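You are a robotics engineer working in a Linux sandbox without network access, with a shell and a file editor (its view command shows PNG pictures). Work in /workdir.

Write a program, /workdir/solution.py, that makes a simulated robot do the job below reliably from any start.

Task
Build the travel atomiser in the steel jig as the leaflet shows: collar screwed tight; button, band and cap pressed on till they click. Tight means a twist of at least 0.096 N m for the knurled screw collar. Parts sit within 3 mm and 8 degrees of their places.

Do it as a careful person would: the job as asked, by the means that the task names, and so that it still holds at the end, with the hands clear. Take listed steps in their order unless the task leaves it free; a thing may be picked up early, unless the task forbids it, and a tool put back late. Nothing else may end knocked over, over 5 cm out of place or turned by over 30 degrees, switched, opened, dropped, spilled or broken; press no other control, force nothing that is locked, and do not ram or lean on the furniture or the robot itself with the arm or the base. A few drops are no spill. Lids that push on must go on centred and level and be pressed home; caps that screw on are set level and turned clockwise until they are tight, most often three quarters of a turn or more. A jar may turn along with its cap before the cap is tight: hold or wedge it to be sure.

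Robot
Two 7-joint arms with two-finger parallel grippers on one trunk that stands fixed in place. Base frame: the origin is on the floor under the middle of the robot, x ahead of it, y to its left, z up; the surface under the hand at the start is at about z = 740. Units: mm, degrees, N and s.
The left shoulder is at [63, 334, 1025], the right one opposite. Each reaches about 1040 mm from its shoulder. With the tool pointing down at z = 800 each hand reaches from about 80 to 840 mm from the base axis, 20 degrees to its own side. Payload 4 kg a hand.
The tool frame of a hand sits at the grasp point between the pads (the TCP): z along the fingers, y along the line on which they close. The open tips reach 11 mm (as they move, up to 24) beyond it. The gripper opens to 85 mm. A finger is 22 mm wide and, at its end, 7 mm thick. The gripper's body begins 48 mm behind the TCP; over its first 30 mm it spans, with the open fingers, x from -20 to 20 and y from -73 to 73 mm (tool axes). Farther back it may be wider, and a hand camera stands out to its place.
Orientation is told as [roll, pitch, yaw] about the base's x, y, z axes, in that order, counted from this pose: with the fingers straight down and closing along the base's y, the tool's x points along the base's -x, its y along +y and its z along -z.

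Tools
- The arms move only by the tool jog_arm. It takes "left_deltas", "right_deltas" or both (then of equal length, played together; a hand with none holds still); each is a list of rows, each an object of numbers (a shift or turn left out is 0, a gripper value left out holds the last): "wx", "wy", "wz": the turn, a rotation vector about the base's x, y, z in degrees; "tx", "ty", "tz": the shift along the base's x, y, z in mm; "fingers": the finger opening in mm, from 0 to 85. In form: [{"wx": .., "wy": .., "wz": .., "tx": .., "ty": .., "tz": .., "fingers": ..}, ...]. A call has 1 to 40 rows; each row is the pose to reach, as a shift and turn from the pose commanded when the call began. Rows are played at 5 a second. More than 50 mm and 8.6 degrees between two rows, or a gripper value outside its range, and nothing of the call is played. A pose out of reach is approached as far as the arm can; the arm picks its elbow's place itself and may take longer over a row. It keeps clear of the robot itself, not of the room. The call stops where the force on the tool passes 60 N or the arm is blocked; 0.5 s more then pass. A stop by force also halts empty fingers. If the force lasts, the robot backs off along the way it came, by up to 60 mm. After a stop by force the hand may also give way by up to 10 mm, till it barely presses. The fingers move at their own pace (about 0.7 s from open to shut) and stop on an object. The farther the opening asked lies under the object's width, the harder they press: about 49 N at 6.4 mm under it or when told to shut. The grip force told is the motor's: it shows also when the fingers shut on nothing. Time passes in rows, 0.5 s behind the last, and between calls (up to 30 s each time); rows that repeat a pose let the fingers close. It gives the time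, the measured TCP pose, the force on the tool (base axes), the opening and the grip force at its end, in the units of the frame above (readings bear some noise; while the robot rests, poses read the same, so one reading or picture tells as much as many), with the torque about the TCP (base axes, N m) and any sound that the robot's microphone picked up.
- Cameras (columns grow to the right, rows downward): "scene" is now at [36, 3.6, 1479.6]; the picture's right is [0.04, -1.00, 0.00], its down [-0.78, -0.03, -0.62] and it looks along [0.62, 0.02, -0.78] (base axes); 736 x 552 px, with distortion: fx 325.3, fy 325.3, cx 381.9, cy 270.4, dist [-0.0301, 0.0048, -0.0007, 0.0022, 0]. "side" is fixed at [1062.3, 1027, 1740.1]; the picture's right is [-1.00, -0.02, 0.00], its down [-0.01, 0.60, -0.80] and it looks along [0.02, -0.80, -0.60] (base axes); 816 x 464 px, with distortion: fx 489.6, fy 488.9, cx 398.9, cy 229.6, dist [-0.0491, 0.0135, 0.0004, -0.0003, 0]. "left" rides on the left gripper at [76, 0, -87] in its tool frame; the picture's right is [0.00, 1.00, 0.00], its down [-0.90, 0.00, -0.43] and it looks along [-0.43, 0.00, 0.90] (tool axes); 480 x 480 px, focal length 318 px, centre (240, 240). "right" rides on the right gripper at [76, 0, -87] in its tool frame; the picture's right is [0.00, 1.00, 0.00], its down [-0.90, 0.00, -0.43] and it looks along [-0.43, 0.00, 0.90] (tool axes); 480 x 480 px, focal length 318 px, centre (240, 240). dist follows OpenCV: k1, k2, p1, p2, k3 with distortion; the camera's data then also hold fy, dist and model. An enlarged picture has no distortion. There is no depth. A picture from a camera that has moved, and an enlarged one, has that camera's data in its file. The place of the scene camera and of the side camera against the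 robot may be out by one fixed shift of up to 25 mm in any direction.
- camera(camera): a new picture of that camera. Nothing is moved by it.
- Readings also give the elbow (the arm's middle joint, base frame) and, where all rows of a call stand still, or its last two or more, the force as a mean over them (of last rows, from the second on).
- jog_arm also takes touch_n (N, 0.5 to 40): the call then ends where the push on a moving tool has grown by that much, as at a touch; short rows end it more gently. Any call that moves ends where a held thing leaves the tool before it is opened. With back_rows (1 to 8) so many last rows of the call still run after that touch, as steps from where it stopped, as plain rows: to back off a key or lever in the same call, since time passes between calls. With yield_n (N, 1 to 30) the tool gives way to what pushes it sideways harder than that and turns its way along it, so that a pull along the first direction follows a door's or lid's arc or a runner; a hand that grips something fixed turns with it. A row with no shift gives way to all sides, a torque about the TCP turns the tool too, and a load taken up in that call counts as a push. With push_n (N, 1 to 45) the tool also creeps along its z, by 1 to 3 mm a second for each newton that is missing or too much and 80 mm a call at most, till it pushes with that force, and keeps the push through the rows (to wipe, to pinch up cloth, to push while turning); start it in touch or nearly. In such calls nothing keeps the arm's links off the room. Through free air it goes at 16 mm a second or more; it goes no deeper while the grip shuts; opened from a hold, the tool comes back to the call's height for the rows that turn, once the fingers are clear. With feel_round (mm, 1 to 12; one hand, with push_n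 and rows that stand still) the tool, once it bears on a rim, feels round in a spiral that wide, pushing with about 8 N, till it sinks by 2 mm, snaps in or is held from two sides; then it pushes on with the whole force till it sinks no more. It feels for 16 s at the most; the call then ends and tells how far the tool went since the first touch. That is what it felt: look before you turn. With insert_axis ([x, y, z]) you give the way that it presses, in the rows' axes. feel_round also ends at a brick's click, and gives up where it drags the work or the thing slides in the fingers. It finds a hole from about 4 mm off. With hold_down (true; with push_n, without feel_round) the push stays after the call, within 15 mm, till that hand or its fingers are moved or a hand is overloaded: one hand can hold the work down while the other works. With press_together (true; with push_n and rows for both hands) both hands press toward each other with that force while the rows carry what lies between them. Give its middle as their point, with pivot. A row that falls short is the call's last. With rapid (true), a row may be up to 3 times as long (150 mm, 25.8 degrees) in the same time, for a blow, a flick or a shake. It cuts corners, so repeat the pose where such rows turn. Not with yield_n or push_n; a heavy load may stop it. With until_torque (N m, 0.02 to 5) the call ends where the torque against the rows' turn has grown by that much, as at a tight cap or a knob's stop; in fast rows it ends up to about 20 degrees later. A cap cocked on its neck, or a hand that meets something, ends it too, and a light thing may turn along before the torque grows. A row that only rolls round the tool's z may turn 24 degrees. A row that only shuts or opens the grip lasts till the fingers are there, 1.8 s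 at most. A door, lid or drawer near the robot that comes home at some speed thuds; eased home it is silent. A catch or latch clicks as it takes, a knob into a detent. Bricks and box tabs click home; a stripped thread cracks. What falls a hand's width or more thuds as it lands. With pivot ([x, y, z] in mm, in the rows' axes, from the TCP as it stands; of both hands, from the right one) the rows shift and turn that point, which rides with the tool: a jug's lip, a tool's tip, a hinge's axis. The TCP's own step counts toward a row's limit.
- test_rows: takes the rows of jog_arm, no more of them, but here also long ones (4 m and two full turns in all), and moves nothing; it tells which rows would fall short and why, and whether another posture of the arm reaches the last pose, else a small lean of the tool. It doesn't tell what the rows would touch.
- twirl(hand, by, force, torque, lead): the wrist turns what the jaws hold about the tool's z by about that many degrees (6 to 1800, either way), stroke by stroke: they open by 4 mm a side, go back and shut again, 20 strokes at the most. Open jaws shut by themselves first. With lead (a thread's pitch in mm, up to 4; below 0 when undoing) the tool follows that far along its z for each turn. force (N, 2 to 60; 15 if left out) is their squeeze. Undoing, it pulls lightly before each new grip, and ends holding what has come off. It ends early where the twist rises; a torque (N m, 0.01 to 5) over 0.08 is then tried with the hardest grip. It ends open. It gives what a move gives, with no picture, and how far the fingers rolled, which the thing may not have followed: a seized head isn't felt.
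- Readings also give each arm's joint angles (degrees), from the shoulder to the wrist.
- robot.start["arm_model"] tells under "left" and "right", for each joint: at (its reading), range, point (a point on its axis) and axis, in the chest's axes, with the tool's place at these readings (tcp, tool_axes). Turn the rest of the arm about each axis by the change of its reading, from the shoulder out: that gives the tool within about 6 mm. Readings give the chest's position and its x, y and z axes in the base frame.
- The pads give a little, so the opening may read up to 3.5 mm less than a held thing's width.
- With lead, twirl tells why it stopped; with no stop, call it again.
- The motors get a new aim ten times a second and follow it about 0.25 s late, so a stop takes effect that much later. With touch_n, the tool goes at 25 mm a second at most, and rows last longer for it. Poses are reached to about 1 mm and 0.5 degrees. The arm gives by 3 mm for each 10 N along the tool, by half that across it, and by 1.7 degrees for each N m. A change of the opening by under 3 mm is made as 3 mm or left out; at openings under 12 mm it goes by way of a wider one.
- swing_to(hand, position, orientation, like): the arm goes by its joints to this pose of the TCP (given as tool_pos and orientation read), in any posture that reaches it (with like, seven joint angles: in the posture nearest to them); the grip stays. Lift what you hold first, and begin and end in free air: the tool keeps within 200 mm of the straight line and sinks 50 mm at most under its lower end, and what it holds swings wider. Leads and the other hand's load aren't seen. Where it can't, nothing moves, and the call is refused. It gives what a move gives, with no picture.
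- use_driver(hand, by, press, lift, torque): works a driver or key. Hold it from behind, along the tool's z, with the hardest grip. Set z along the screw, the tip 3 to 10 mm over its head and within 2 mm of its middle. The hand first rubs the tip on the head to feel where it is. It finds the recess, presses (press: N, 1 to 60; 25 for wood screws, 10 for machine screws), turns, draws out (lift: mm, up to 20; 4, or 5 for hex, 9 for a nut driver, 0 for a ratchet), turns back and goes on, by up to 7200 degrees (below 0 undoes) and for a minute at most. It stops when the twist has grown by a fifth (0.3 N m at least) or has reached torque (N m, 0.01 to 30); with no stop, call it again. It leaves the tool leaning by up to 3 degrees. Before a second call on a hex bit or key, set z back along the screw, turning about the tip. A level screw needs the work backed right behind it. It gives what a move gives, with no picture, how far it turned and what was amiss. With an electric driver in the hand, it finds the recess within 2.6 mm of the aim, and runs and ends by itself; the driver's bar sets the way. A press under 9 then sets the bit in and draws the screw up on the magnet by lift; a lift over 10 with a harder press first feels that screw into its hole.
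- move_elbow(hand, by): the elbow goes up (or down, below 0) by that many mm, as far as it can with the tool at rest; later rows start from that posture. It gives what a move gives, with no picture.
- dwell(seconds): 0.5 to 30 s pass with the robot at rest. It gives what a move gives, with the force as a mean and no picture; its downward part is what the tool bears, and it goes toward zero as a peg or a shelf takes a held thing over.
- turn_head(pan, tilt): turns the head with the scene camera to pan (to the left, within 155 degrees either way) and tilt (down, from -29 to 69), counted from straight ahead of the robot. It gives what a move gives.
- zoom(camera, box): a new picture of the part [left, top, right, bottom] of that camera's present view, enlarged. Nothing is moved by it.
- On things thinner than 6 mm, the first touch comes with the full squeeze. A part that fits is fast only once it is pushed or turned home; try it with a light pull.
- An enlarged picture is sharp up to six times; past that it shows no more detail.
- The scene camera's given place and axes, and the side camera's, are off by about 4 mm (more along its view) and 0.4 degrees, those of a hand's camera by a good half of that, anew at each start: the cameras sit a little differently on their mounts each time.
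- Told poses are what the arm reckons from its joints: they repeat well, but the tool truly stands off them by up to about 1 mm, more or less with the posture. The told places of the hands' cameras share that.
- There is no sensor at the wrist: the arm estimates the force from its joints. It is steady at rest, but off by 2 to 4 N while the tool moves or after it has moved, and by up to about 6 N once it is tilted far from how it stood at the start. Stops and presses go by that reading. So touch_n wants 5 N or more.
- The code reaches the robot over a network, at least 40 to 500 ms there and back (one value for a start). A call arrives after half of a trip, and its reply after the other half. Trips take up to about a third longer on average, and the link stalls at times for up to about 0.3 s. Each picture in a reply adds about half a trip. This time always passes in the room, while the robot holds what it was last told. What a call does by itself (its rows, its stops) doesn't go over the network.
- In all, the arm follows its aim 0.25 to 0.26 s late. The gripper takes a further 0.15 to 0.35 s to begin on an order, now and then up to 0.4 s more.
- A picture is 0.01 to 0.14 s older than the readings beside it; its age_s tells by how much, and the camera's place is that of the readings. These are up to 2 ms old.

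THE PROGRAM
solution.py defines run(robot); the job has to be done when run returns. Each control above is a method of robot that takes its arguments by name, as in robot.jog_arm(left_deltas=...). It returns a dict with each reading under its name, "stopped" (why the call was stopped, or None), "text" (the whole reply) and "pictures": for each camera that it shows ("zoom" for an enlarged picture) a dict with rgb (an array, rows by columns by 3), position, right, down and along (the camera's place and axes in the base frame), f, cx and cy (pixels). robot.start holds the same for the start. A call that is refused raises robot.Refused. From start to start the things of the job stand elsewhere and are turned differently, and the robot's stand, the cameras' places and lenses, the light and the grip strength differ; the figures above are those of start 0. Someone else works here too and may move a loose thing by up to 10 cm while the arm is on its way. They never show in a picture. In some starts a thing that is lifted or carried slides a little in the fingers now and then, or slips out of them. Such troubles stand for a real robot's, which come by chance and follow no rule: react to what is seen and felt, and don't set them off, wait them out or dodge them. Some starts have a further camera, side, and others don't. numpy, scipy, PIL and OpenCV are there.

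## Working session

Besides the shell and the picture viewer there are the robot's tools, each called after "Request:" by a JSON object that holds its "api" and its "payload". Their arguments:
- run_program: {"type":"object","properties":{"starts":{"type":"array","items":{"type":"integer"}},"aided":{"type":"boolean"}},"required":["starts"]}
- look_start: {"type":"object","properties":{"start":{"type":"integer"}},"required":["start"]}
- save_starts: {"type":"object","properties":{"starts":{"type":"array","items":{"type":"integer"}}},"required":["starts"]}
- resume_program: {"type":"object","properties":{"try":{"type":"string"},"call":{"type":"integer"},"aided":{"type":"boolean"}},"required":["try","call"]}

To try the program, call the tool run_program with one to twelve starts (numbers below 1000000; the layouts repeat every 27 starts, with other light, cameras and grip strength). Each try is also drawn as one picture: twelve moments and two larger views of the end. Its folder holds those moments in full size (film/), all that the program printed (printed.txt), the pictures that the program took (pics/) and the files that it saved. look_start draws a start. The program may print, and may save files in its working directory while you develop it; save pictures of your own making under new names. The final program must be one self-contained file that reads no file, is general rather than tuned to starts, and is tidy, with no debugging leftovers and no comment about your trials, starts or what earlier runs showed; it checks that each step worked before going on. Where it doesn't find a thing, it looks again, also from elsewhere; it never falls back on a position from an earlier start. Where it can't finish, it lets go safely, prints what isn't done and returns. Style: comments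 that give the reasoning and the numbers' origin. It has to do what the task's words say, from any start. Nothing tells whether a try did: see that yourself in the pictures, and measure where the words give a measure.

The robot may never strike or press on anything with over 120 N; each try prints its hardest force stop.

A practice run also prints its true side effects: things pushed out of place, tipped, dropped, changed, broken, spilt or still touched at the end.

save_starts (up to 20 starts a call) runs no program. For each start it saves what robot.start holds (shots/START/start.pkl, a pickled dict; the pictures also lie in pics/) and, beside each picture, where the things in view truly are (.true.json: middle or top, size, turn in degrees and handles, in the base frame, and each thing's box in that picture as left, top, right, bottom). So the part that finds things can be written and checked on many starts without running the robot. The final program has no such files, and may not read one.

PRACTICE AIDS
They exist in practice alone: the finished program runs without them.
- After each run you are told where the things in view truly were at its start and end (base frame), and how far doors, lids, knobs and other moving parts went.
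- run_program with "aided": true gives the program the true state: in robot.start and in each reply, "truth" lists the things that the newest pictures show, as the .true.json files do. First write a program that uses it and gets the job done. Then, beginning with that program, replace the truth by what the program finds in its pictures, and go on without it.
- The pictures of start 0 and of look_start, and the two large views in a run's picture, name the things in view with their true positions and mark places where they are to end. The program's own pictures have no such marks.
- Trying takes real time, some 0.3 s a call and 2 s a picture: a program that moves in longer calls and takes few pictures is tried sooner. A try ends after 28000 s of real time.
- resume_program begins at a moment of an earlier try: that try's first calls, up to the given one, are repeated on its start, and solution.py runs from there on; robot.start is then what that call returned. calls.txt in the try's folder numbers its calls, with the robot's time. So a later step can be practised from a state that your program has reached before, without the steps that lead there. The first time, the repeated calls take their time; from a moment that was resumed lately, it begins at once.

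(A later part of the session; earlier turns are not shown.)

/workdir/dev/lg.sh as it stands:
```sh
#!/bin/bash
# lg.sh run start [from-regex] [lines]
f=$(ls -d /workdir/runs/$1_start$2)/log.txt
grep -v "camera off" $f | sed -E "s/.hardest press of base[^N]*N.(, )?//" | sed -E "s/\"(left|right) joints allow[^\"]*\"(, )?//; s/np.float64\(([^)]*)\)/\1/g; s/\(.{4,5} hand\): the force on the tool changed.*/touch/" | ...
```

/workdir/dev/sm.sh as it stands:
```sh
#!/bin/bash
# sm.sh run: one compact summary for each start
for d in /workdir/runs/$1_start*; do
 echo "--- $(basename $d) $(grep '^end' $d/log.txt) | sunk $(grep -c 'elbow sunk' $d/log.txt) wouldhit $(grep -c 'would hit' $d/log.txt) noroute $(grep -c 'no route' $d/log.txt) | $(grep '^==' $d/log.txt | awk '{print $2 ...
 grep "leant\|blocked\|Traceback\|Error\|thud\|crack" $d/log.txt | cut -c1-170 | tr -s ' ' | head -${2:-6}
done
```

Request:
{"api": "run_program", "payload": {"starts": [5,13,19,21,22,23,24,25,26,27], "aided": true}}

```text
start 5: the program ran to its end; ended at 1252 s after 647 calls; force stops 0; side effects: none; picture: runs/044_start5/film.png
truly, at the start (base frame, mm): square atomiser case middle [585.0, -81.0, 783.0], turned 1.0 degrees; square refill vial middle [602.0, 202.0, 792.0], turned 133.0 degrees; neck seal middle [715.0, -110.0, 764.0], turned 90.0 degrees; atomiser pump middle [610.0, 160.0, 795.0], turned 90.0 degrees; leather case sleeve middle [520.0, -169.0, 762.0], turned -19.0 degrees; knurled screw collar middle [680.0, -92.0, 761.0], turned 25.0 degrees; spray button middle [541.0, 221.0, 747.0], turned 95.0 degrees; copper trim band middle [541.0, -269.0, 744.0], turned -176.0 degrees; tall atomiser cap middle [531.0, 151.0, 766.0], turned 180.0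 degrees; atomiser leaflet middle [381.0, -23.0, 873.0], turned 90.0 degrees; steel atomiser jig middle [685.0, -10.0, 764.0], turned 90.0 degrees; atomiser parts board middle [655.0, -10.0, 777.0], turned 90.0 degrees
truly, at the end (base frame, mm): square atomiser case middle [686.0, -10.0, 791.0], turned 90.0 degrees; square refill vial middle [686.0, -10.0, 804.0], turned 179.0 degrees; atomiser pump middle [687.0, -10.0, 830.0], turned 178.0 degrees; leather case sleeve middle [686.0, -9.0, 796.0], turned 180.0 degrees; knurled screw collar middle [686.0, -10.0, 846.0], turned -98.0 degrees; spray button middle [687.0, -10.0, 871.0], turned 0.0 degrees; copper trim band middle [686.0, -10.0, 818.0], turned 90.0 degrees; tall atomiser cap middle [686.0, -10.0, 854.0], turned -92.0 degrees
At the neck seal: the neck seal slipped out of the fingers.
At the sleeve: the sleeve slipped out of the fingers.
The atomiser is built.

start 13: the program ran to its end; ended at 1238 s after 631 calls; force stops 0; side effects: none; picture: runs/044_start13/film.png
truly, at the start (base frame, mm): square atomiser case middle [572.0, -7.0, 783.0], turned -40.0 degrees; square refill vial middle [572.0, 157.0, 792.0], turned -112.0 degrees; neck seal middle [715.0, -110.0, 764.0], turned 90.0 degrees; atomiser pump middle [610.0, 160.0, 795.0], turned 90.0 degrees; leather case sleeve middle [558.0, 74.0, 768.0], turned 149.0 degrees; knurled screw collar middle [668.0, 251.0, 749.0], turned -76.0 degrees; spray button middle [683.0, 202.0, 759.0], turned 132.0 degrees; copper trim band middle [623.0, -327.0, 744.0], turned -133.0 degrees; tall atomiser cap middle [512.0, -208.0, 763.0], turned 180.0 degrees; atomiser leaflet middle [402.0, 54.0, 873.0], turned 89.0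 degrees; atomiser parts board middle [655.0, -10.0, 777.0], turned 90.0 degrees; steel atomiser jig middle [685.0, -10.0, 764.0], turned 90.0 degrees
truly, at the end (base frame, mm): square atomiser case middle [685.0, -10.0, 791.0], turned 89.0 degrees; square refill vial middle [685.0, -10.0, 804.0], turned -91.0 degrees; neck seal middle [686.0, -10.0, 844.0], turned 120.0 degrees; atomiser pump middle [685.0, -11.0, 830.0], turned 168.0 degrees; leather case sleeve middle [685.0, -10.0, 796.0], turned 89.0 degrees; knurled screw collar middle [685.0, -10.0, 846.0], turned -21.0 degrees; spray button middle [685.0, -11.0, 871.0], turned -131.0 degrees; copper trim band middle [685.0, -10.0, 818.0], turned 179.0 degrees; tall atomiser cap middle [685.0, -10.0, 854.0], turned -91.0 degrees
At the neck seal: the neck seal slipped out of the fingers.
The atomiser is built.

start 19: the program ran to its end; ended at 1065 s after 590 calls; force stops 0; side effects: none; picture: runs/044_start19/film.png
truly, at the start (base frame, mm): square atomiser case middle [620.0, -217.0, 783.0], turned 36.0 degrees; square refill vial middle [706.0, -235.0, 792.0], turned 139.0 degrees; neck seal middle [765.0, -160.0, 764.0], turned 90.0 degrees; atomiser pump middle [660.0, 110.0, 795.0], turned 90.0 degrees; leather case sleeve middle [568.0, -136.0, 756.0], turned -14.0 degrees; knurled screw collar middle [609.0, 182.0, 749.0], turned 57.0 degrees; spray button middle [760.0, 145.0, 759.0], turned 99.0 degrees; copper trim band middle [689.0, -322.0, 744.0], turned -31.0 degrees; tall atomiser cap middle [627.0, -25.0, 769.0], turned 38.0 degrees; atomiser leaflet middle [438.0, -52.0, 873.0], turned 91.0 degrees
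truly, at the end (base frame, mm): square atomiser case middle [735.0, -59.0, 791.0], turned 89.0 degrees; square refill vial middle [735.0, -60.0, 804.0], turned 89.0 degrees; neck seal middle [735.0, -60.0, 844.0], turned 60.0 degrees; atomiser pump middle [736.0, -60.0, 830.0], turned 79.0 degrees; leather case sleeve middle [735.0, -60.0, 796.0], turned 179.0 degrees; knurled screw collar middle [735.0, -60.0, 846.0], turned -31.0 degrees; spray button middle [736.0, -60.0, 871.0], turned 161.0 degrees; copper trim band middle [735.0, -59.0, 818.0], turned -92.0 degrees; tall atomiser cap middle [735.0, -59.0, 854.0], turned -90.0 degrees
At the collar: the collar is no longer where it was.
The atomiser is built.

start 21: the program ran to its end; ended at 955 s after 557 calls; force stops 0; side effects: none; picture: runs/044_start21/film.png
truly, at the start (base frame, mm): square atomiser case middle [664.0, 141.0, 783.0], turned -100.0 degrees; square refill vial middle [603.0, 94.0, 792.0], turned 14.0 degrees; neck seal middle [715.0, -60.0, 764.0], turned 90.0 degrees; atomiser pump middle [610.0, 210.0, 795.0], turned 90.0 degrees; leather case sleeve middle [557.0, -92.0, 768.0], turned 92.0 degrees; knurled screw collar middle [690.0, 222.0, 761.0], turned -40.0 degrees; spray button middle [605.0, 304.0, 747.0], turned -87.0 degrees; copper trim band middle [671.0, -242.0, 744.0], turned -149.0 degrees; tall atomiser cap middle [536.0, 60.0, 767.0], turned 180.0 degrees; atomiser leaflet middle [382.0, 71.0, 873.0], turned 88.0 degrees; atomiser parts board middle [655.0, 40.0, 777.0], turned 90.0 degrees; steel atomiser jig middle [685.0, 40.0, 764.0], turned 90.0 degrees
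truly, at the end (base frame, mm): square atomiser case middle [685.0, 40.0, 791.0], turned 0.0 degrees; square refill vial middle [685.0, 40.0, 804.0], turned 0.0 degrees; atomiser pump middle [685.0, 40.0, 830.0], turned 179.0 degrees; leather case sleeve middle [685.0, 40.0, 796.0], turned 1.0 degrees; knurled screw collar middle [685.0, 40.0, 846.0], turned 30.0 degrees; spray button middle [685.0, 40.0, 871.0], turned -81.0 degrees; copper trim band middle [685.0, 40.0, 818.0], turned -180.0 degrees; tall atomiser cap middle [685.0, 40.0, 854.0], turned 180.0 degrees
The atomiser is built.

start 22: the program ran to its end; ended at 1191 s after 658 calls; force stops 0; side effects: none; picture: runs/044_start22/film.png
truly, at the start (base frame, mm): square atomiser case middle [648.0, -202.0, 783.0], turned 33.0 degrees; square refill vial middle [625.0, 206.0, 792.0], turned 160.0 degrees; neck seal middle [715.0, -110.0, 764.0], turned 90.0 degrees; atomiser pump middle [610.0, 160.0, 795.0], turned 90.0 degrees; leather case sleeve middle [638.0, 78.0, 768.0], turned 1.0 degrees; knurled screw collar middle [559.0, 236.0, 749.0], turned 121.0 degrees; spray button middle [677.0, 247.0, 747.0], turned -161.0 degrees; copper trim band middle [564.0, -243.0, 752.0], turned -19.0 degrees; tall atomiser cap middle [529.0, -162.0, 765.0], turned -180.0 degrees; atomiser leaflet middle [381.0, -32.0, 873.0], turned 89.0 degrees; atomiser parts board middle [655.0, -10.0, 777.0], turned 90.0 degrees; steel atomiser jig middle [685.0, -10.0, 764.0], turned 90.0 degrees
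truly, at the end (base frame, mm): square atomiser case middle [686.0, -9.0, 791.0], turned 90.0 degrees; square refill vial middle [687.0, -10.0, 804.0], turned -90.0 degrees; neck seal middle [687.0, -10.0, 844.0], turned 168.0 degrees; atomiser pump middle [686.0, -10.0, 830.0], turned -20.0 degrees; leather case sleeve middle [687.0, -10.0, 796.0], turned 0.0 degrees; knurled screw collar middle [687.0, -10.0, 846.0], turned 17.0 degrees; spray button middle [686.0, -10.0, 871.0], turned -97.0 degrees; copper trim band middle [686.0, -9.0, 818.0], turned -89.0 degrees; tall atomiser cap middle [686.0, -9.0, 854.0], turned 91.0 degrees
At the button: the button is no longer where it was.
The atomiser is built.

start 23: the program ran to its end; ended at 948 s after 547 calls; force stops 0; side effects: none; picture: runs/044_start23/film.png
truly, at the start (base frame, mm): square atomiser case middle [569.0, 55.0, 783.0], turned 11.0 degrees; square refill vial middle [638.0, -221.0, 792.0], turned -36.0 degrees; neck seal middle [715.0, -210.0, 764.0], turned 90.0 degrees; atomiser pump middle [610.0, 60.0, 795.0], turned 90.0 degrees; leather case sleeve middle [576.0, -210.0, 768.0], turned 67.0 degrees; knurled screw collar middle [706.0, 7.0, 761.0], turned 33.0 degrees; spray button middle [615.0, 138.0, 747.0], turned -147.0 degrees; copper trim band middle [707.0, -348.0, 751.0], turned 65.0 degrees; tall atomiser cap middle [520.0, -106.0, 764.0], turned -180.0 degrees; atomiser leaflet middle [385.0, -106.0, 873.0], turned 89.0 degrees; atomiser parts board middle [655.0, -110.0, 777.0], turned 90.0 degrees; steel atomiser jig middle [685.0, -110.0, 764.0], turned 90.0 degrees
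truly, at the end (base frame, mm): square atomiser case middle [686.0, -110.0, 791.0], turned -91.0 degrees; square refill vial middle [685.0, -109.0, 804.0], turned -90.0 degrees; atomiser pump middle [685.0, -109.0, 830.0], turned 96.0 degrees; leather case sleeve middle [686.0, -109.0, 796.0], turned -1.0 degrees; knurled screw collar middle [685.0, -109.0, 846.0], turned -48.0 degrees; spray button middle [685.0, -109.0, 871.0], turned 91.0 degrees; copper trim band middle [686.0, -110.0, 818.0], turned -1.0 degrees; tall atomiser cap middle [686.0, -110.0, 854.0], turned 179.0 degrees
The atomiser is built.

start 24: the program ran to its end; ended at 1355 s after 793 calls; force stops 0; side effects: none; picture: runs/044_start24/film.png
truly, at the start (base frame, mm): square atomiser case middle [694.0, 229.0, 783.0], turned -111.0 degrees; square refill vial middle [795.0, 111.0, 762.0], turned 96.0 degrees; neck seal middle [585.0, 110.0, 764.0], turned -90.0 degrees; atomiser pump middle [690.0, -160.0, 795.0], turned -90.0 degrees; leather case sleeve middle [754.0, -80.0, 768.0], turned -169.0 degrees; knurled screw collar middle [630.0, 91.0, 761.0], turned 100.0 degrees; spray button middle [692.0, -220.0, 747.0], turned -52.0 degrees; copper trim band middle [608.0, 209.0, 756.0], turned 149.0 degrees; tall atomiser cap middle [716.0, 50.0, 769.0], turned -165.0 degrees; steel atomiser jig middle [615.0, 10.0, 764.0], turned -90.0 degrees; atomiser parts board middle [645.0, 10.0, 777.0], turned -90.0 degrees
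truly, at the end (base frame, mm): square atomiser case middle [616.0, 9.0, 791.0], turned 180.0 degrees; square refill vial middle [615.0, 10.0, 804.0], turned -1.0 degrees; neck seal middle [614.0, 10.0, 844.0], turned 178.0 degrees; atomiser pump middle [615.0, 10.0, 830.0], turned -47.0 degrees; leather case sleeve middle [616.0, 9.0, 796.0], turned 89.0 degrees; knurled screw collar middle [615.0, 10.0, 846.0], turned -111.0 degrees; copper trim band middle [616.0, 9.0, 818.0], turned 179.0 degrees; tall atomiser cap middle [616.0, 9.0, 854.0], turned 89.0 degrees; purple t-shirt middle [495.0, 762.0, 766.0], its own corners (two of the hem, then the upper outer ends) [[440.0, 739.0, 746.0], [466.0, 786.0, 742.0], [504.0, 728.0, 741.0], [494.0, 908.0, 747.0]], the middle of its top edge [535.0, 800.0, 742.0], 20% lying open
At the case: the case is not where it was expected.
At the case: the case slipped out of the fingers.
At the neck seal: the fingers closed to 10 mm, which is not the neck seal's width.
The atomiser is built.

start 25: the program ran to its end; ended at 1335 s after 611 calls; force stops 0; side effects: none; picture: runs/044_start25/film.png
truly, at the start (base frame, mm): square atomiser case middle [584.0, -69.0, 783.0], turned -131.0 degrees; square refill vial middle [570.0, 130.0, 792.0], turned -35.0 degrees; neck seal middle [715.0, -110.0, 764.0], turned 90.0 degrees; atomiser pump middle [610.0, 160.0, 795.0], turned 90.0 degrees; leather case sleeve middle [604.0, 63.0, 768.0], turned -93.0 degrees; knurled screw collar middle [724.0, 225.0, 749.0], turned -48.0 degrees; spray button middle [674.0, 218.0, 747.0], turned -20.0 degrees; copper trim band middle [667.0, -242.0, 752.0], turned 20.0 degrees; tall atomiser cap middle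 [521.0, -173.0, 762.0], turned -174.0 degrees; atomiser leaflet middle [377.0, 101.0, 873.0], turned 90.0 degrees; steel atomiser jig middle [685.0, -10.0, 764.0], turned 90.0 degrees; atomiser parts board middle [655.0, -10.0, 777.0], turned 90.0 degrees
truly, at the end (base frame, mm): square atomiser case middle [686.0, -11.0, 791.0], turned 0.0 degrees; square refill vial middle [686.0, -11.0, 804.0], turned -90.0 degrees; atomiser pump middle [687.0, -11.0, 830.0], turned 60.0 degrees; leather case sleeve middle [687.0, -11.0, 796.0], turned -89.0 degrees; knurled screw collar middle [686.0, -11.0, 846.0], turned 164.0 degrees; spray button middle [687.0, -11.0, 871.0], turned -90.0 degrees; copper trim band middle [686.0, -11.0, 818.0], turned -90.0 degrees; tall atomiser cap middle [686.0, -11.0, 854.0], turned 91.0 degrees
At the band: the band is no longer where it was.
The atomiser is built.

start 26: the program ran to its end; ended at 1112 s after 660 calls; force stops 0; side effects: none; picture: runs/044_start26/film.png
truly, at the start (base frame, mm): square atomiser case middle [514.0, -21.0, 775.0], turned -35.0 degrees; square refill vial middle [609.0, -161.0, 792.0], turned -42.0 degrees; neck seal middle [715.0, -160.0, 764.0], turned 90.0 degrees; atomiser pump middle [610.0, 110.0, 795.0], turned 90.0 degrees; leather case sleeve middle [655.0, -218.0, 768.0], turned 2.0 degrees; knurled screw collar middle [682.0, 19.0, 761.0], turned -135.0 degrees; spray button middle [576.0, 179.0, 747.0], turned -159.0 degrees; copper trim band middle [652.0, -339.0, 744.0], turned 91.0 degrees; tall atomiser cap middle [507.0, -144.0, 757.0], turned 180.0 degrees; atomiser leaflet middle [390.0, -60.0, 873.0], turned 90.0 degrees; atomiser parts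 board middle [655.0, -60.0, 777.0], turned 90.0 degrees; steel atomiser jig middle [685.0, -60.0, 764.0], turned 90.0 degrees
truly, at the end (base frame, mm): square atomiser case middle [685.0, -59.0, 791.0], turned -90.0 degrees; square refill vial middle [685.0, -59.0, 804.0], turned -90.0 degrees; atomiser pump middle [685.0, -59.0, 830.0], turned 10.0 degrees; leather case sleeve middle [685.0, -60.0, 796.0], turned 1.0 degrees; knurled screw collar middle [685.0, -59.0, 846.0], turned 132.0 degrees; spray button middle [685.0, -59.0, 871.0], turned 89.0 degrees; copper trim band middle [685.0, -59.0, 818.0], turned 0.0 degrees; tall atomiser cap middle [685.0, -59.0, 854.0], turned 2.0 degrees
At the case: the case was not found.
The atomiser is built.

start 27: the program ran to its end; ended at 1116 s after 646 calls; force stops 0; side effects: none; picture: runs/044_start27/film.png
truly, at the start (base frame, mm): square atomiser case middle [573.0, -62.0, 783.0], turned 63.0 degrees; square refill vial middle [569.0, 190.0, 792.0], turned -162.0 degrees; neck seal middle [715.0, -10.0, 764.0], turned 90.0 degrees; atomiser pump middle [610.0, 260.0, 795.0], turned 90.0 degrees; leather case sleeve middle [522.0, 125.0, 763.0], turned -138.0 degrees; knurled screw collar middle [683.0, 331.0, 749.0], turned -153.0 degrees; spray button middle [627.0, 326.0, 747.0], turned 152.0 degrees; copper trim band middle [604.0, -226.0, 744.0], turned -87.0 degrees; tall atomiser cap middle [569.0, 269.0, 769.0], turned 53.0 degrees; atomiser leaflet middle [387.0, 104.0, 873.0], turned 92.0 degrees; atomiser parts board middle [655.0, 90.0, 777.0], turned 90.0 degrees; steel atomiser jig middle [685.0, 90.0, 764.0], turned 90.0 degrees
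truly, at the end (base frame, mm): square atomiser case middle [686.0, 91.0, 791.0], turned 90.0 degrees; square refill vial middle [686.0, 91.0, 804.0], turned 0.0 degrees; atomiser pump middle [685.0, 91.0, 830.0], turned -176.0 degrees; leather case sleeve middle [686.0, 91.0, 796.0], turned 1.0 degrees; knurled screw collar middle [686.0, 91.0, 846.0], turned 50.0 degrees; spray button middle [685.0, 91.0, 871.0], turned 15.0 degrees; copper trim band middle [686.0, 91.0, 818.0], turned -179.0 degrees; tall atomiser cap middle [686.0, 91.0, 854.0], turned -88.0 degrees
At the button: the button is no longer where it was.
The atomiser is built.
```

```bash
cd /workdir && ls runs | tail -12 && dev/sm.sh 044 && grep -c "no level route" runs/044*/log.txt
```

```text
042_start13
043_start13
044_start13
044_start19
044_start21
044_start22
044_start23
044_start24
044_start25
044_start26
044_start27
044_start5
--- 044_start13 end call 631 t 1238 real 2062 cpu 168 | sunk 4 wouldhit 0 noroute 0 | cas2 via2 nec4 pum2 col3 but3 sle2 ban3 cap3 
--- 044_start19 end call 590 t 1065 real 1893 cpu 161 | sunk 6 wouldhit 0 noroute 0 | cas2 via2 nec2 pum2 col4 but3 sle2 ban3 cap3 
--- 044_start21 end call 557 t 955 real 1749 cpu 145 | sunk 3 wouldhit 0 noroute 0 | cas2 via2 nec2 pum2 col3 but3 sle2 ban3 cap3 
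--- 044_start22 end call 658 t 1191 real 2099 cpu 209 | sunk 6 wouldhit 0 noroute 0 | cas2 via2 nec2 pum2 col3 but4 sle2 ban5 cap3 
 > 512 jog_arm ['stopped in row 2 (right hand): the arm was blocked (hand on something outside); the commanded pose is now the measured one']
 > 546 jog_arm ['stopped in row 2 (right hand): the arm was blocked (hand on something outside); the commanded pose is now the measured one']
--- 044_start23 end call 547 t 948 real 1713 cpu 138 | sunk 6 wouldhit 0 noroute 0 | cas2 via2 nec2 pum3 col3 but3 sle2 ban3 cap3 
--- 044_start24 end call 793 t 1356 real 2249 cpu 246 | sunk 10 wouldhit 0 noroute 0 | cas4 via3 nec6 pum2 col3 but3 sle2 ban3 cap3 
--- 044_start25 end call 611 t 1335 real 2199 cpu 209 | sunk 3 wouldhit 0 noroute 0 | cas2 via2 nec2 pum2 col3 but3 sle2 ban4 cap3 
 > 521 jog_arm ['heard: snap', 'stopped in row 2 (right hand): the arm was blocked (hand on something outside); the commanded pose is now the measured one']
--- 044_start26 end call 660 t 1112 real 2047 cpu 234 | sunk 4 wouldhit 0 noroute 0 | cas3 via2 nec4 pum2 col3 but3 sle2 ban3 cap4 
--- 044_start27 end call 646 t 1116 real 1886 cpu 162 | sunk 3 wouldhit 0 noroute 0 | cas2 via2 nec4 pum2 col4 but4 sle2 ban3 cap3 
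--- 044_start5 end call 647 t 1252 real 2021 cpu 173 | sunk 5 wouldhit 0 noroute 0 | cas2 via2 nec3 pum2 col3 but3 sle3 ban3 cap3 
 > 438 jog_arm ['heard: thud', 'stopped in row 17 (right hand): the held thing left the tool; the commanded pose is now the measured one']
runs/044_start13/log.txt:0
runs/044_start19/log.txt:1
runs/044_start21/log.txt:0
runs/044_start22/log.txt:0
runs/044_start23/log.txt:0
runs/044_start24/log.txt:0
runs/044_start25/log.txt:0
runs/044_start26/log.txt:0
runs/044_start27/log.txt:0
runs/044_start5/log.txt:0
```

```bash
cd /workdir && dev/lg.sh 044 22 "== band" 75 170; echo ------; dev/lg.sh 044 25 "== band" 50 170 | tail -28
```

```text
== band 0 call 449 t 862 real 1637 cpu 190
 examine 0.96 of [96.] moved [ 0.6 -0.1 0.8] tilt 19.0 ERR [ 0.9 0.7 -0.3] tilt 19
 plan jig band 0.8 right w 37 pitch 8 [ 2.8 0. 24.4]
 hover 0.97 417 [-0.5 -0. -0.2]
 grip short -0.5 w 36.7 [ 0.8 -0.4 0.7]
 jig 0.55 1186 [-1.4 0.1 -0. ] 0.1
 case 0.74 186 [ 0.4 -0.1 0. ] 0.0
 held 0.93 383 [-0.7 -0. 0.5] [ 0. -0.1 0.1] w 36.7 ERR [-1.3 1. -0.2] tilt 1
 > 475 jog_arm ["stopped in row 16 touch
 in short 6.1 (0, 0, 0) [-1.1 1.7 2.4] w 36.7 TRUE [687.0, -10.0] [821.0, 830.0] tilt 0 yaw -90.0
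 held 0.97 320 [ 0. 0. -0.1] [ 0. -0.3 0. ] w 36.7 ERR [-1.1 1.4 -0.2] tilt 0
 in short -0.1 (1.2, 0, 0) [1.2 0.5 3.3] w 36.7 TRUE [685.0, -10.0] [814.0, 824.0] tilt 1 yaw -90.0
== band 0 call 480 t 913 real 1702 cpu 195
 examine 0.99 of [99.] moved [-0.3 0.1 0.8] tilt 0.6 ERR [0.1 1.5 0.5] tilt 0 IN [-0.3 0.2 2.6] -0.1
 plan press band 2.3 right w 28 pitch 4 [ 2.3 -0. 33.3]
 jig 0.65 1277 [-0.3 -0. -0.1] 0.1
 case 0.79 175 [ 0.3 -0.4 0. ] -0.1
 vial 0.90 94 [ 0.2 -0.2 0. ] -0.2
 neck seal 0.00 0 [ 0.2 -0.3 0. ] 0.0
 pump 0.40 15 [ 0.3 -0.5 0. ] -0.0
 collar 0.96 122 [ 0.1 -0.2 0. ] -0.0
 button 0.79 94 [0.1 0.2 0. ] -0.0
 sleeve 0.91 112 [-0. 0. -0.] 0.2
 band 0.90 302 [-0.5 0.1 2.6] -0.1
 press [-0.2 -0.1 0.1] z 7.9 [0.1 0.4] [ 0.1 0.6 -0.3]
 press [-0.7 -0.1 2.7] z 7.8 [-0.7 -0.4] [-0.6 0.2 -3.2]
 press [-0.5 0. 6. ] z 7.6 [-0.8 -0.3] [-1.3 -0. -6. ]
 press [0. 0.5 8. ] z 7.5 [-0.4 -0.2] [-1.7 -0.2 -8.9]
 press [ 0.1 -0.3 11.5] z 7.3 [-0.2 -1.4] [ -1.9 -1.5 -11.7]
 press [-0.5 0. 14.3] z 7.0 [-0.2 -1.5] [ -2.1 -2.9 -14.4]
 press [-1.2 0.5 17.3] z 6.5 [-0.5 -0.7] [ -2.6 -3.5 -16.9]
 press [-0.8 0.8 19.1] z 6.3 [-0.5 -0.5] [ -3.1 -3.9 -19.7]
 press [-1.6 0.6 22.5] z 6.1 [-0.5 -0.3] [ -3.6 -4.1 -22.5]
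 press [-1.7 0.4 25.9] z 5.9 [-0.5 -0.2] [ -4.3 -4.3 -25.3]
 press [-2. -0.4 29.4] z 5.9 [-0.4 0.2] [ -4.8 -4. -28.3]
 press [-3.4 -0.8 32.9] z 5.8 [-0.6 0.2] [ -5.6 -3.9 -31.2]
 press [-2.8 -1. 36.4] z 5.7 [-0.6 0.2] [ -6.4 -3.7 -34.1]
 press [-2.2 -1.2 38.4] z 5.7 [-0.6 0.2] [ -7.2 -3.6 -37.1]
 > 512 jog_arm ['stopped in row 2 (right hand): the arm was blocked (hand on something outside); the commanded pose is now the measured one']
 pressed short 0.3 [-2.6 -0.8 3.9] 1 TRUE [686.0, -11.0] [814.0, 824.0] tilt 0 yaw -89.0
== band 0 call 515 t 962 real 1800 cpu 197
 examine 0.97 of [97.] moved [ 1.3 -0.5 0. ] tilt 1.2 ERR [-0.1 1.8 0.4] tilt 0 IN [ 0.7 -0.4 2.6] 0.4
 plan press band 2.3 right w 28 pitch 4 [ 2.3 -0. 33.3]
 jig 0.55 1290 [-1.1 -0.3 0.1] -0.1
 case 0.79 161 [0.3 0.3 0. ] -0.0
 vial 0.70 103 [0.2 0.2 0. ] -0.5
 neck seal 0.00 0 [ 0.2 -0.1 0. ] 0.0
 pump 0.25 18 [ 0.2 -0.3 0. ] -0.0
 collar 0.93 125 [ 1.2 0.3 -0. ] -0.0
 button 0.82 93 [1.1 0.8 0. ] -0.0
 sleeve 0.71 148 [ 1. 0.1 -0. ] 0.2
 band 0.76 305 [ 0.7 -0.3 2.6] 0.3
 press [-1.7 -1. 0.8] z 7.9 [ 0.2 -0. ] [ 0.1 -0.1 -0.3]
 press [-2.3 -1.5 3.7] z 7.4 [-0.1 -0.1] [-0.1 -0.2 -2.8]
 press [-3.2 -2. 6.1] z 7.3 [-0.2 0.1] [-0.5 -0.3 -5.7]
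 press [-3.4 -1.7 9.6] z 7.1 [-0.2 0.1] [-0.9 -0.4 -8.5]
 press [-3.3 -1.5 13. ] z 6.9 [-0.1 0. ] [ -1.3 -0.5 -11.3]
 press [-3.5 -1.5 15.4] z 6.7 [-0.5 0.3] [ -2.2 -0.2 -14.1]
 press [-3.1 -2.1 18.6] z 6.2 [-0.4 0. ] [ -2.8 -0.3 -16.6]
 press [-3.2 -1.7 20.9] z 6.0 [-0.4 0.2] [ -3.5 -0.3 -19.4]
 press [-3.3 -2.1 24. ] z 6.0 [-0.4 0.1] [ -4.2 -0.4 -22.4]
 press [-2.9 -1.4 26.7] z 5.7 [-0.1 -1.1] [ -4.5 -1.6 -25.1]
 press [-3.1 -0.8 29.9] z 5.6 [-0.2 -0.6] [ -5. -2.2 -28. ]
 press [-3. -1. 32.9] z 5.5 [-0.3 -0.4] [ -5.6 -2.6 -30.9]
 press [-4.4 -1.6 36.4] z 5.4 [-0.4 -0.4] [ -6.3 -3. -33.8]
 press [-3.7 -1. 38.6] z 5.3 [-0.4 -0.3] [ -7. -3.5 -36.7]
 > 546 jog_arm ['stopped in row 2 (right hand): the arm was blocked (hand on something outside); the commanded pose is now the measured one']
 pressed short 0.3 [-4. -0.4 3.7] 1 TRUE [687.0, -9.0] [814.0, 824.0] tilt 0 yaw -89.0
== band 0 call 549 t 1013 real 1879 cpu 199
 examine 0.92 of [92.] moved [ 1.5 1. -0.3] tilt 0.5 ERR [-0.7 0.6 0.2] tilt 0 IN [2.3 0.6 2.3] 1.3
 plan press band 2.2 right w 28 pitch 4 [ 2.3 -0. 33.3]
 jig 0.51 1250 [ 0.2 0.4 -0. ] -0.1
 case 0.61 169 [0.2 0.1 0. ] 0.6
 vial 0.68 93 [0.1 0.8 0. ] -0.2
 neck seal 0.00 0 [0.2 0.4 0. ] 0.0
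------
 neck seal 0.00 0 [ 0.2 0.2 -0. ] -0.0
 pump 0.35 15 [0.4 0.2 0. ] 0.0
 collar 0.99 122 [ 0.4 0.2 -0. ] -0.0
 button 0.91 95 [0.9 0.2 0. ] -0.0
 sleeve 0.89 108 [ 0.2 -0.5 0. ] 0.3
 band 0.94 303 [ 0.5 -0.3 2.5] 0.4
 press [0.9 1.6 1.9] z 7.5 [ 0.5 -0.1] [ 0.6 -0.1 -0. ]
 press [-0.3 1.2 4.1] z 7.1 [-0.7 -0.5] [-0. -0.4 -2.6]
 press [1.2 1.9 6.1] z 7.0 [-0.6 -0.4] [-0.6 -0.6 -5.5]
 press [0.4 1.8 9.5] z 6.8 [-0.8 -0.4] [-1.2 -0.8 -8.3]
 press [ 1. 1.7 12.5] z 6.7 [-0.7 -0.4] [ -1.8 -1.1 -11.2]
 press [ 1.5 1.6 15.6] z 6.7 [-0.5 -0.4] [ -2.1 -1.3 -14.2]
 press [ 0.5 2.2 18. ] z 6.3 [-0.5 -0.9] [ -2.4 -2.1 -16.8]
 press [ 0.5 1.9 20.8] z 6.2 [-0.5 -0.8] [ -2.8 -2.7 -19.7]
 press [-0.4 1.5 24.1] z 5.8 [-0.5 -0.6] [ -3.3 -3. -22.3]
 press [-0.1 2.3 27.2] z 5.7 [-0.5 -0.6] [ -3.8 -3.4 -25.2]
 press [-1.3 1.6 30.5] z 5.5 [-0.6 -0.5] [ -4.4 -3.7 -28. ]
 press [-1.1 1.4 34.1] z 5.5 [-0.7 -0.4] [ -5.2 -3.9 -31. ]
 press [-0.8 1.3 37.5] z 5.3 [-0.7 -0.4] [ -5.9 -4.1 -33.8]
 press [-0.4 1.4 40.5] z 5.3 [-0.6 -0.3] [ -6.5 -4.2 -36.8]
 > 521 jog_arm ['heard: snap', 'stopped in row 2 (right hand): the arm was blocked (hand on something outside); the commanded pose is now the measured one']
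 pressed short 0.0 [-0.5 1. 4.1] 2 TRUE [686.0, -10.0] [813.0, 822.0] tilt 0 yaw -90.0
== band 1 call 524 t 1158 real 1979 cpu 199
 examine 0.97 of [97.] moved [ 0.5 1.3 -1.2] tilt 1.7 ERR [ 0.2 -0.6 -0.6] tilt 0 IN [1. 1.1 1.3] 0.6
== cap 0 call 534 t 1175 real 1994 cpu 201
 examine 0.88 of [88. 67.] moved [-1.1 0.1 0.1] tilt 89.6 ERR [-0.9 -0.4 -0.3] tilt 90
 plan jig cap 2.7 left w 34 pitch 80 [-17.1 0. 48.1]
 hover 0.98 285 [-0. -0.3 0.1]
```

```bash
cd /workdir && dev/lg.sh 044 24 . 95 210 | grep -v "press \[\|elbow sunk\|^ case 0\|^ vial 0" ; echo ------; dev/lg.sh 044 26 . 12 700 | grep "^parts\|!!"; dev/lg.sh 044 26 "== cap" 60 170 | grep -v "^ [a-z ]* 0\.[0-9]* [0-9]* \["
```

```text
bearings 1475.061267999796 497.39826863484086 2 [645.5 9.3 748.4] 179.9029524223783
board [644.5 9.4 751.8] -179.98690555954985 [array([ 0.3, -0.2, -1.2]), array([-0.3, -0.2, -0.8])]
parts neck seal [585. 110. 763.] t5 ERR [-0.4 -0.4 -0.7] tilt 0 | collar [630. 90. 760.] t2 ERR [-0.4 -0.6 -1.1] tilt 0 | pump [ 689. -161. 796.] t1 ERR [-0.7 -0.8 1.4] tilt 0 | cap [716. 49. 768.] t90 ERR 
== case 0 call 42 t 63 real 309 cpu 61
 examine 0.29 of [22. 19. 19. 25.] moved [-10.7 -17.4 -8.9] tilt 106.8 ERR [35. 30.9 -9. ] tilt 0
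!! At the case: the case is not where it was expected.
== case 1 call 53 t 110 real 355 cpu 64
survey: board 0.9051042175183107 [-0.3 -0.1 0. ]
parts band [608. 209. 756.] t1 ERR [-0.1 0.3 0.1] tilt 0 | neck seal [585. 110. 764.] t6 ERR [-0.2 -0. -0.3] tilt 0 | cap [716. 49. 768.] t91 ERR [-0.5 -0.8 -1.1] tilt 90 | collar [629. 90. 760.] t2 ERR [-
 examine 0.90 of [90. 62.] moved [-0. 0.3 -0.9] tilt 0.6 ERR [-0.3 1. 0.2] tilt 0
 plan jig case 0.0 left w 30 pitch 0 [ 0. 0. 45.4]
 hover 0.91 390 [ 0.2 -0.3 -0.4]
 grip short 0.1 w 29.3 [-1. -0.8 -2.1]
 > 101 jog_arm ['stopped in row 14 (left hand): the held thing left the tool; the commanded pose is now the measured one']
!! At the case: the case slipped out of the fingers.
== case 2 call 101 t 184 real 471 cpu 78
survey: board 0.9394442827136088 [0.2 0. 0. ]
parts band [608. 209. 757.] t2 ERR [-0.3 -0.2 1.1] tilt 0 | cap [716. 49. 768.] t90 ERR [-0.4 -1. -1. ] tilt 90 | neck seal [585. 109. 764.] t6 ERR [-0.2 -0.8 -0.5] tilt 0 | collar [630. 90. 760.] t3 ERR [-
 examine 0.90 of [90. 61.] moved [-0.1 0.1 -0.7] tilt 0.7 ERR [-0.2 -0. -0.1] tilt 0
 plan jig case 0.0 left w 30 pitch 0 [ 0. 0. 45.4]
 hover 0.93 389 [-0. -0.3 -0.4]
 grip short 0.0 w 29.3 [-0.8 -2. 0.3]
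 jig 0.97 627 [0.3 0.5 0. ] 0.1
 held 0.94 384 [-0.2 -0.1 0.1] [-0.4 0.5 -0.1] w 29.3 ERR [-1. -0.1 -0.2] tilt 1
 in short -0.4 (0, 0, 0) [-0.7 -1. 0.6] w 29.3 TRUE [615.0, 9.0] [760.0, 822.0] tilt 1 yaw -180.0
== case 2 call 158 t 272 real 587 cpu 93
 examine 0.96 of [96.] moved [ 1. -0.6 0.1] tilt 0.1 ERR [-0.3 0.2 -0.3] tilt 0 IN [-0.9 0.6 0.1] 0.2
== vial 0 call 167 t 282 real 599 cpu 94
 examine 0.82 of [82. 62.] moved [-0.2 -0. 0.4] tilt 73.1 ERR [-0.3 -0.4 -0.6] tilt 74
 plan jig vial 8.1 left w 23 pitch 90 [23.4 0. 69.5]
 plan aside vial 7.9 left w 23 pitch 90 [21.2 0. 62.5]
 hover 0.81 472 [-0.2 0.3 0.1]
 grip short 0.3 w 23.2 [ 0.2 -0.7 -0.8]
 held 0.83 473 [0. 0.1 1. ] [ 0.6 -0.4 -0.2] w 23.2 ERR [ 0.1 -0.9 0.2] tilt 1
 > 191 jog_arm ["stopped in row 14 touch
 set down short 2.7 [-0.8 1.4 -0.1]
== vial 0 call 193 t 338 real 685 cpu 104
 examine 0.72 of [72. 64. 72. 72.] moved [-0. 0.1 -0.9] tilt 0.3 ERR [-0. -0.6 -0.6] tilt 0
 plan jig vial 1.0 left w 23 pitch 0 [ 0. 0. 82.8]
 hover 0.85 381 [-0.3 0.4 -0. ]
 grip short -0.3 w 23.2 [-0.2 -2. 0.4]
 jig 0.79 875 [-0.2 0.3 -0.2] -0.1
 held 0.83 421 [-0.2 -0. 0.8] [ 0.1 -0.2 0. ] w 22.8 ERR [-0.9 0.1 -1.4] tilt 0
 in short -0.5 (0, 0, 0) [ 1.1 -0.1 -0.6] w 22.8 TRUE [616.0, 11.0] [764.0, 844.0] tilt 0 yaw 0.0
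== vial 0 call 221 t 391 real 779 cpu 117
 examine 0.84 of [84.] moved [ 0.7 0.4 -0.1] tilt 0.9 ERR [-0.8 -0.4 -0.7] tilt 0 IN [-0.1 -0.5 -0.1] 0.1
== neck seal 0 call 230 t 401 real 793 cpu 118
 examine 0.99 of [99. 70.] moved [ 0.4 -0.3 0.1] tilt 0.3 ERR [ 0.2 -1.1 -0.4] tilt 0
 plan jig neck seal 0.8 left w 16 pitch 0 [ 0. 0. 30.1]
 hover 0.96 104 [-0.3 0.9 0.1]
 grip short -0.3 w 11.6 [-0.3 -2.1 1.4]
 jig 0.73 1148 [-0.1 -0.1 -0.2] 0.2
 held 0.95 95 [-0.6 -0.1 2.5] [ 0. -0.8 -0.9] w 11.6 ERR [-1.4 0.1 -2. ] tilt 1
 in short 2.0 (0, 0, 0) [-0.5 -0.9 3.5] w 11.2 TRUE [616.0, 9.0] [842.0, 853.0] tilt 2 yaw -40.0
== neck seal 0 call 260 t 458 real 885 cpu 128
 examine 0.99 of [99.] moved [ 2. -0.1 4. ] tilt 1.5 ERR [-0.5 -0. -0.6] tilt 2
 plan jig neck seal 0.5 left w 16 pitch 0 [ 0. 0. 29.6]
 hover 0.95 109 [-0.1 0.1 0. ]
 grip short -0.0 w 11.6 [-0.1 -1.1 0.1]
 jig 0.75 1158 [-0. -0.4 -0.1] -0.1
 held 0.95 94 [-0.5 -0. 2.4] [-0.4 4.2 0.5] w 11.6 ERR [-1.9 -0.3 -2. ] tilt 8
 in short 1.8 (0, 0, 0) [-0.8 -2.1 3.1] w 11.6 TRUE [617.0, 9.0] [842.0, 853.0] tilt 4 yaw -43.0
== neck seal 0 call 284 t 493 real 953 cpu 138
 examine 0.99 of [99.] moved [2.1 0.1 3.7] tilt 4.3 ERR [ 0.5 -0.2 -0. ] tilt 5
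 plan jig neck seal 0.5 right w 16 pitch 0 [ 0. 0. 29.6]
 hover 0.98 110 [-0.2 -0.8 0. ]
 grip short -0.6 w 9.9 [ 1.4 -3.2 1.2]
!! At the neck seal: the fingers closed to 10 mm, which is not the neck seal's width.
== neck seal 1 call 302 t 527 real 1002 cpu 146
survey: board 0.7561568389200772 [-0.2 -0.8 0. ]
parts collar [630. 90. 761.] t2 ERR [-0.4 -0.6 0.1] tilt 0 | sleeve [753. -81. 769.] t1 ERR [-0.8 -0.9 1.4] tilt 0 | cap [716. 49. 768.] t92 ERR [-0.5 -1.1 -0.6] tilt 90 | button [ 692. -221. 747.] t4 ERR 
 examine 0.54 of [54. 49. 53. 46.] moved [-0. 0.8 0.3] tilt 3.2 ERR [-0.5 0.2 0.2] tilt 5
 plan jig neck seal 0.5 left w 16 pitch 0 [ 0. 0. 29.6]
 hover 0.95 106 [-0.1 -0.4 -0. ]
 grip short -0.3 w 11.6 [-0.8 -1.1 -0.1]
 jig 0.73 1164 [ 0.2 0.7 -0.2] 0.2
 held 0.90 93 [-0.1 -0.2 0.9] [ 0.9 1.2 -0.2] w 11.6 ERR [-0.5 0.1 -1.1] tilt 3
 in short 3.3 (0, 0, 0) [0.8 1.3 4.7] w 11.6 TRUE [616.0, 10.0] [842.0, 853.0] tilt 1 yaw 24.0
== neck seal 1 call 361 t 631 real 1164 cpu 176
 examine 0.97 of [97.] moved [1.6 0.6 4.5] tilt 0.5 ERR [ 0. 0.3 -0.5] tilt 1
 plan jig neck seal 0.5 left w 16 pitch 0 [ 0. 0. 29.6]
 hover 0.97 106 [-0.2 -0.1 -0. ]
------
parts neck seal [ 715. -160. 764.] t4 ERR [-0.2 0. -0.2] tilt 0 | button [576. 179. 747.] t2 ERR [-0.2 0.3 0.1] tilt 0 | pump [610. 110. 796.] t1 ERR [0.3 0.2 0.5] tilt 0 | collar [682. 19. 761.] t2 ERR [-0.3 -0.2 -0.2] tilt 0 | sleeve [ 655. -218. 769.] t0 ERR [-0.1 -0.2 0.7] tilt 0 | band [ 652. -340. 744.] t1 ERR [-0.1 -1. 0.4] tilt 0 | vial [ 609. -161. 792.] t0 ERR [-0.1 0. -0.4] tilt 0 MISSING ['case', 'cap']
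!! At the case: the case was not found.
parts collar [682. 18. 761.] t2 ERR [-0.2 -1.1 -0.5] tilt 0 | button [576. 179. 747.] t2 ERR [ 0.1 -0.5 0.3] tilt 0 | band [ 653. -341. 745.] t3 ERR [ 0.7 -1.8 0.5] tilt 0 | pump [610. 109. 795.] t0 ERR [-0.5 -0.7 0.4] tilt 0 | neck seal [ 715. -160. 765.] t1 ERR [ 0.3 -0.4 0.9] tilt 0 | sleeve [ 655. -219. 769.] t2 ERR [ 0.3 -0.5 1.1] tilt 0 | case [513. -21. 775.] t21 ERR [-0.7 -0. 0. ] tilt 22 | cap [ 508. -145. 757.] t91 ERR [ 0.6 -0.5 -0.1] tilt 90 | vial [ 609. -161. 792.] t0 ERR [-0.1 -0.5 0.2] tilt 0 MISSING []
== cap 0 call 571 t 964 real 1871 cpu 217
 examine 0.98 of [98. 72.] moved [-0.1 0.8 0.5] tilt 89.6 ERR [0.5 0.3 0.4] tilt 90
 plan jig cap inf
 plan aside cap 7.2 right w 63 pitch 90 [ 0. 6.4 31.3]
 grip short -0.1 w 62.3 [-0.1 -1. -1.3]
 set down short 2.5 [-1.2 1.1 4. ]
== cap 0 call 597 t 1016 real 1930 cpu 228
 examine 0.99 of [99. 70.] moved [ 0.1 -0. 0.4] tilt 89.5 ERR [-0.2 -0.1 0.3] tilt 90
 plan jig cap 0.5 right w 34 pitch 22 [-8.4 0. 66. ]
 elbow sunk 62
 grip short -0.7 w 33.9 [-0.2 0.7 -0.3]
 held 1.00 253 [0.4 0. 0.9] [-0.1 -0.3 -0.1] w 33.9 ERR [ 0.2 0.7 -0. ] tilt 0
 in short 0.8 (0, 0, 0) [2.2 0.3 2.9] w 33.9 TRUE [685.0, -59.0] [824.0, 887.0] tilt 1 yaw 2.0
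== cap 0 call 623 t 1064 real 1989 cpu 231
 examine 0.98 of [98.] moved [ 0.5 -0.8 0.8] tilt 0.7 ERR [ 0.4 -0.2 0.6] tilt 0 IN [ 0.6 -1.2 2.5] 1.9
 plan press cap 0.6 right w 0 pitch 0 [ 0. 0. 86.8]
 press [-0.6 -0.3 1.7] z 8.1 [-0.1 -0.5] [-0. -0.4 -0.6]
 press [-1. -0.3 4.3] z 7.7 [-0.4 0.1] [-0.5 -0.4 -3.2]
 press [-0.8 -0.1 8.4] z 7.5 [-0.2 -0.3] [-0.7 -0.7 -6. ]
 press [-0.5 0.5 11.8] z 7.4 [-0.2 -0. ] [-0.9 -0.7 -8.9]
 press [-1.1 0.4 15.2] z 7.2 [-0.5 0.1] [ -1.4 -0.5 -11.7]
 > 647 jog_arm ['heard: snap']
 pressed short 0.6 [-0.9 -1.3 17.4] 3 TRUE [685.0, -59.0] [823.0, 886.0] tilt 0 yaw 2.0
== cap 0 call 650 t 1096 real 2032 cpu 233
 examine 0.99 of [99.] moved [ 0.5 0.1 -0.6] tilt 0.3 ERR [ 0.3 -0.5 0.9] tilt 0 IN [0.8 0.4 1.9] 2.3
!! The atomiser is built.
end call 660 t 1112 real 2047 cpu 234
```

```bash
cd /workdir; dev/lg.sh 044 22 "== band 0 call 549" 40 150 | grep "press\|snap\|exam" | tail -8; echo; for d in runs/04[014]_start*; do [ -f $d/log.txt ] && { echo -n "$(basename $d): "; grep "plan press\|pressed short\|  press \[" $d/log.txt | awk '/plan press/{n=$3; for(i=1;i<=NF;i++) if($i=="pitch") p=$(i+1)} /  press \[/{s=$0; sub(/\].*/,"",s); k=split(s,a,/[ \[]+/); f=a[k]; if(f=="") f=a[k-1]} /pressed short/{printf "%s(p%s) %s; ", n,p,f}'; echo; }; done | grep ";"
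```

```text
 press [-3.2 -1. 19.9] z 7.1 [-0.3 -0.6] [ -2.2 -2.3 -17.3]
 press [-2.7 -0.3 22.5] z 6.5 [-0. -1.] [ -2.4 -3.3 -19.7]
 press [-3.2 0.2 25.4] z 6.1 [-0. -1.] [ -2.7 -4.3 -22.3]
 press [-2.7 1.1 28. ] z 5.7 [-0.1 -0.1] [ -3. -4.3 -24.9]
 > 577 jog_arm ['heard: snap']
 pressed short 0.5 [-3.8 0.9 30.2] 2 TRUE [686.0, -9.0] [813.0, 823.0] tilt 1 yaw -89.0
 examine 0.94 of [94.] moved [ 0.4 0.1 -0.4] tilt 1.7 ERR [0.2 1.1 0.8] tilt 0 IN [2. 0.8 1.9] 1.3
 examine 0.95 of [95. 80.] moved [-1. -0.6 -1.4] tilt 102.2 ERR [-0.2 -0.8 -0.3] tilt 103

040_start10: button(p4) 16.8; band(p4) 18.1; cap(p5) 21.7; 
040_start17: button(p5) 22.7; band(p5) 17.5; cap(p5) 21.9; 
040_start18: button(p0) 23.3; band(p0) 15.7; cap(p0) 19.8; 
040_start7: button(p0) 12.8; band(p0) 18.6; cap(p0) 21.7; 
041_start13: button(p4) 18.8; band(p4) 16.5; 
041_start14: pump(p12) 23.2; button(p5) 20.2; band(p5) 27.; cap(p12) 14.8; 
041_start15: button(p5) 12.5; band(p5) 18.7; cap(p5) 15.1; 
041_start16: button(p0) 22.4; band(p0) 23.5; cap(p0) 14.7; 
041_start19: button(p5) 9.; band(p12) 19.8; cap(p12) 9.4; 
041_start20: button(p0) 13.5; band(p0) 23.7; cap(p0) 20.; 
041_start4: button(p0) 18.5; band(p0) 25.1; cap(p0) 15.4; 
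041_start5: neck(p0) 22.3; button(p4) 15.; 
041_start6: pump(p12) 24.5; button(p5) 15.3; band(p5) 12.4; cap(p5) 11.2; 
041_start9: button(p5) 10.2; band(p5) 25.8; cap(p5) 11.3; 
044_start13: button(p4) 18.8; band(p4) 20.5; cap(p5) 21.3; 
044_start19: button(p5) 15.8; band(p12) 20.2; cap(p12) 12.; 
044_start21: button(p0) 14.9; band(p0) 39.3; cap(p0) 16.6; 
044_start22: button(p4) 20.1; band(p4) 38.4; band(p4) 38.6; band(p4) 28.; cap(p5) 14.9; 
044_start23: pump(p12) 22.6; button(p0) 13.; band(p0) 20.; cap(p0) 17.6; 
044_start24: button(p0) 17.1; band(p0) 19.9; cap(p0) 14.6; 
044_start25: button(p4) 24.8; band(p4) 40.5; cap(p4) 22.2; 
044_start26: button(p0) 19.3; band(p0) 32.1; cap(p0) 15.2; 
044_start27: neck(p0) 22.; button(p0) 18.8; band(p0) 30.1; cap(p0) 15.3; 
044_start5: button(p4) 15.7; band(p4) 16.3; cap(p5) 20.3; 
```

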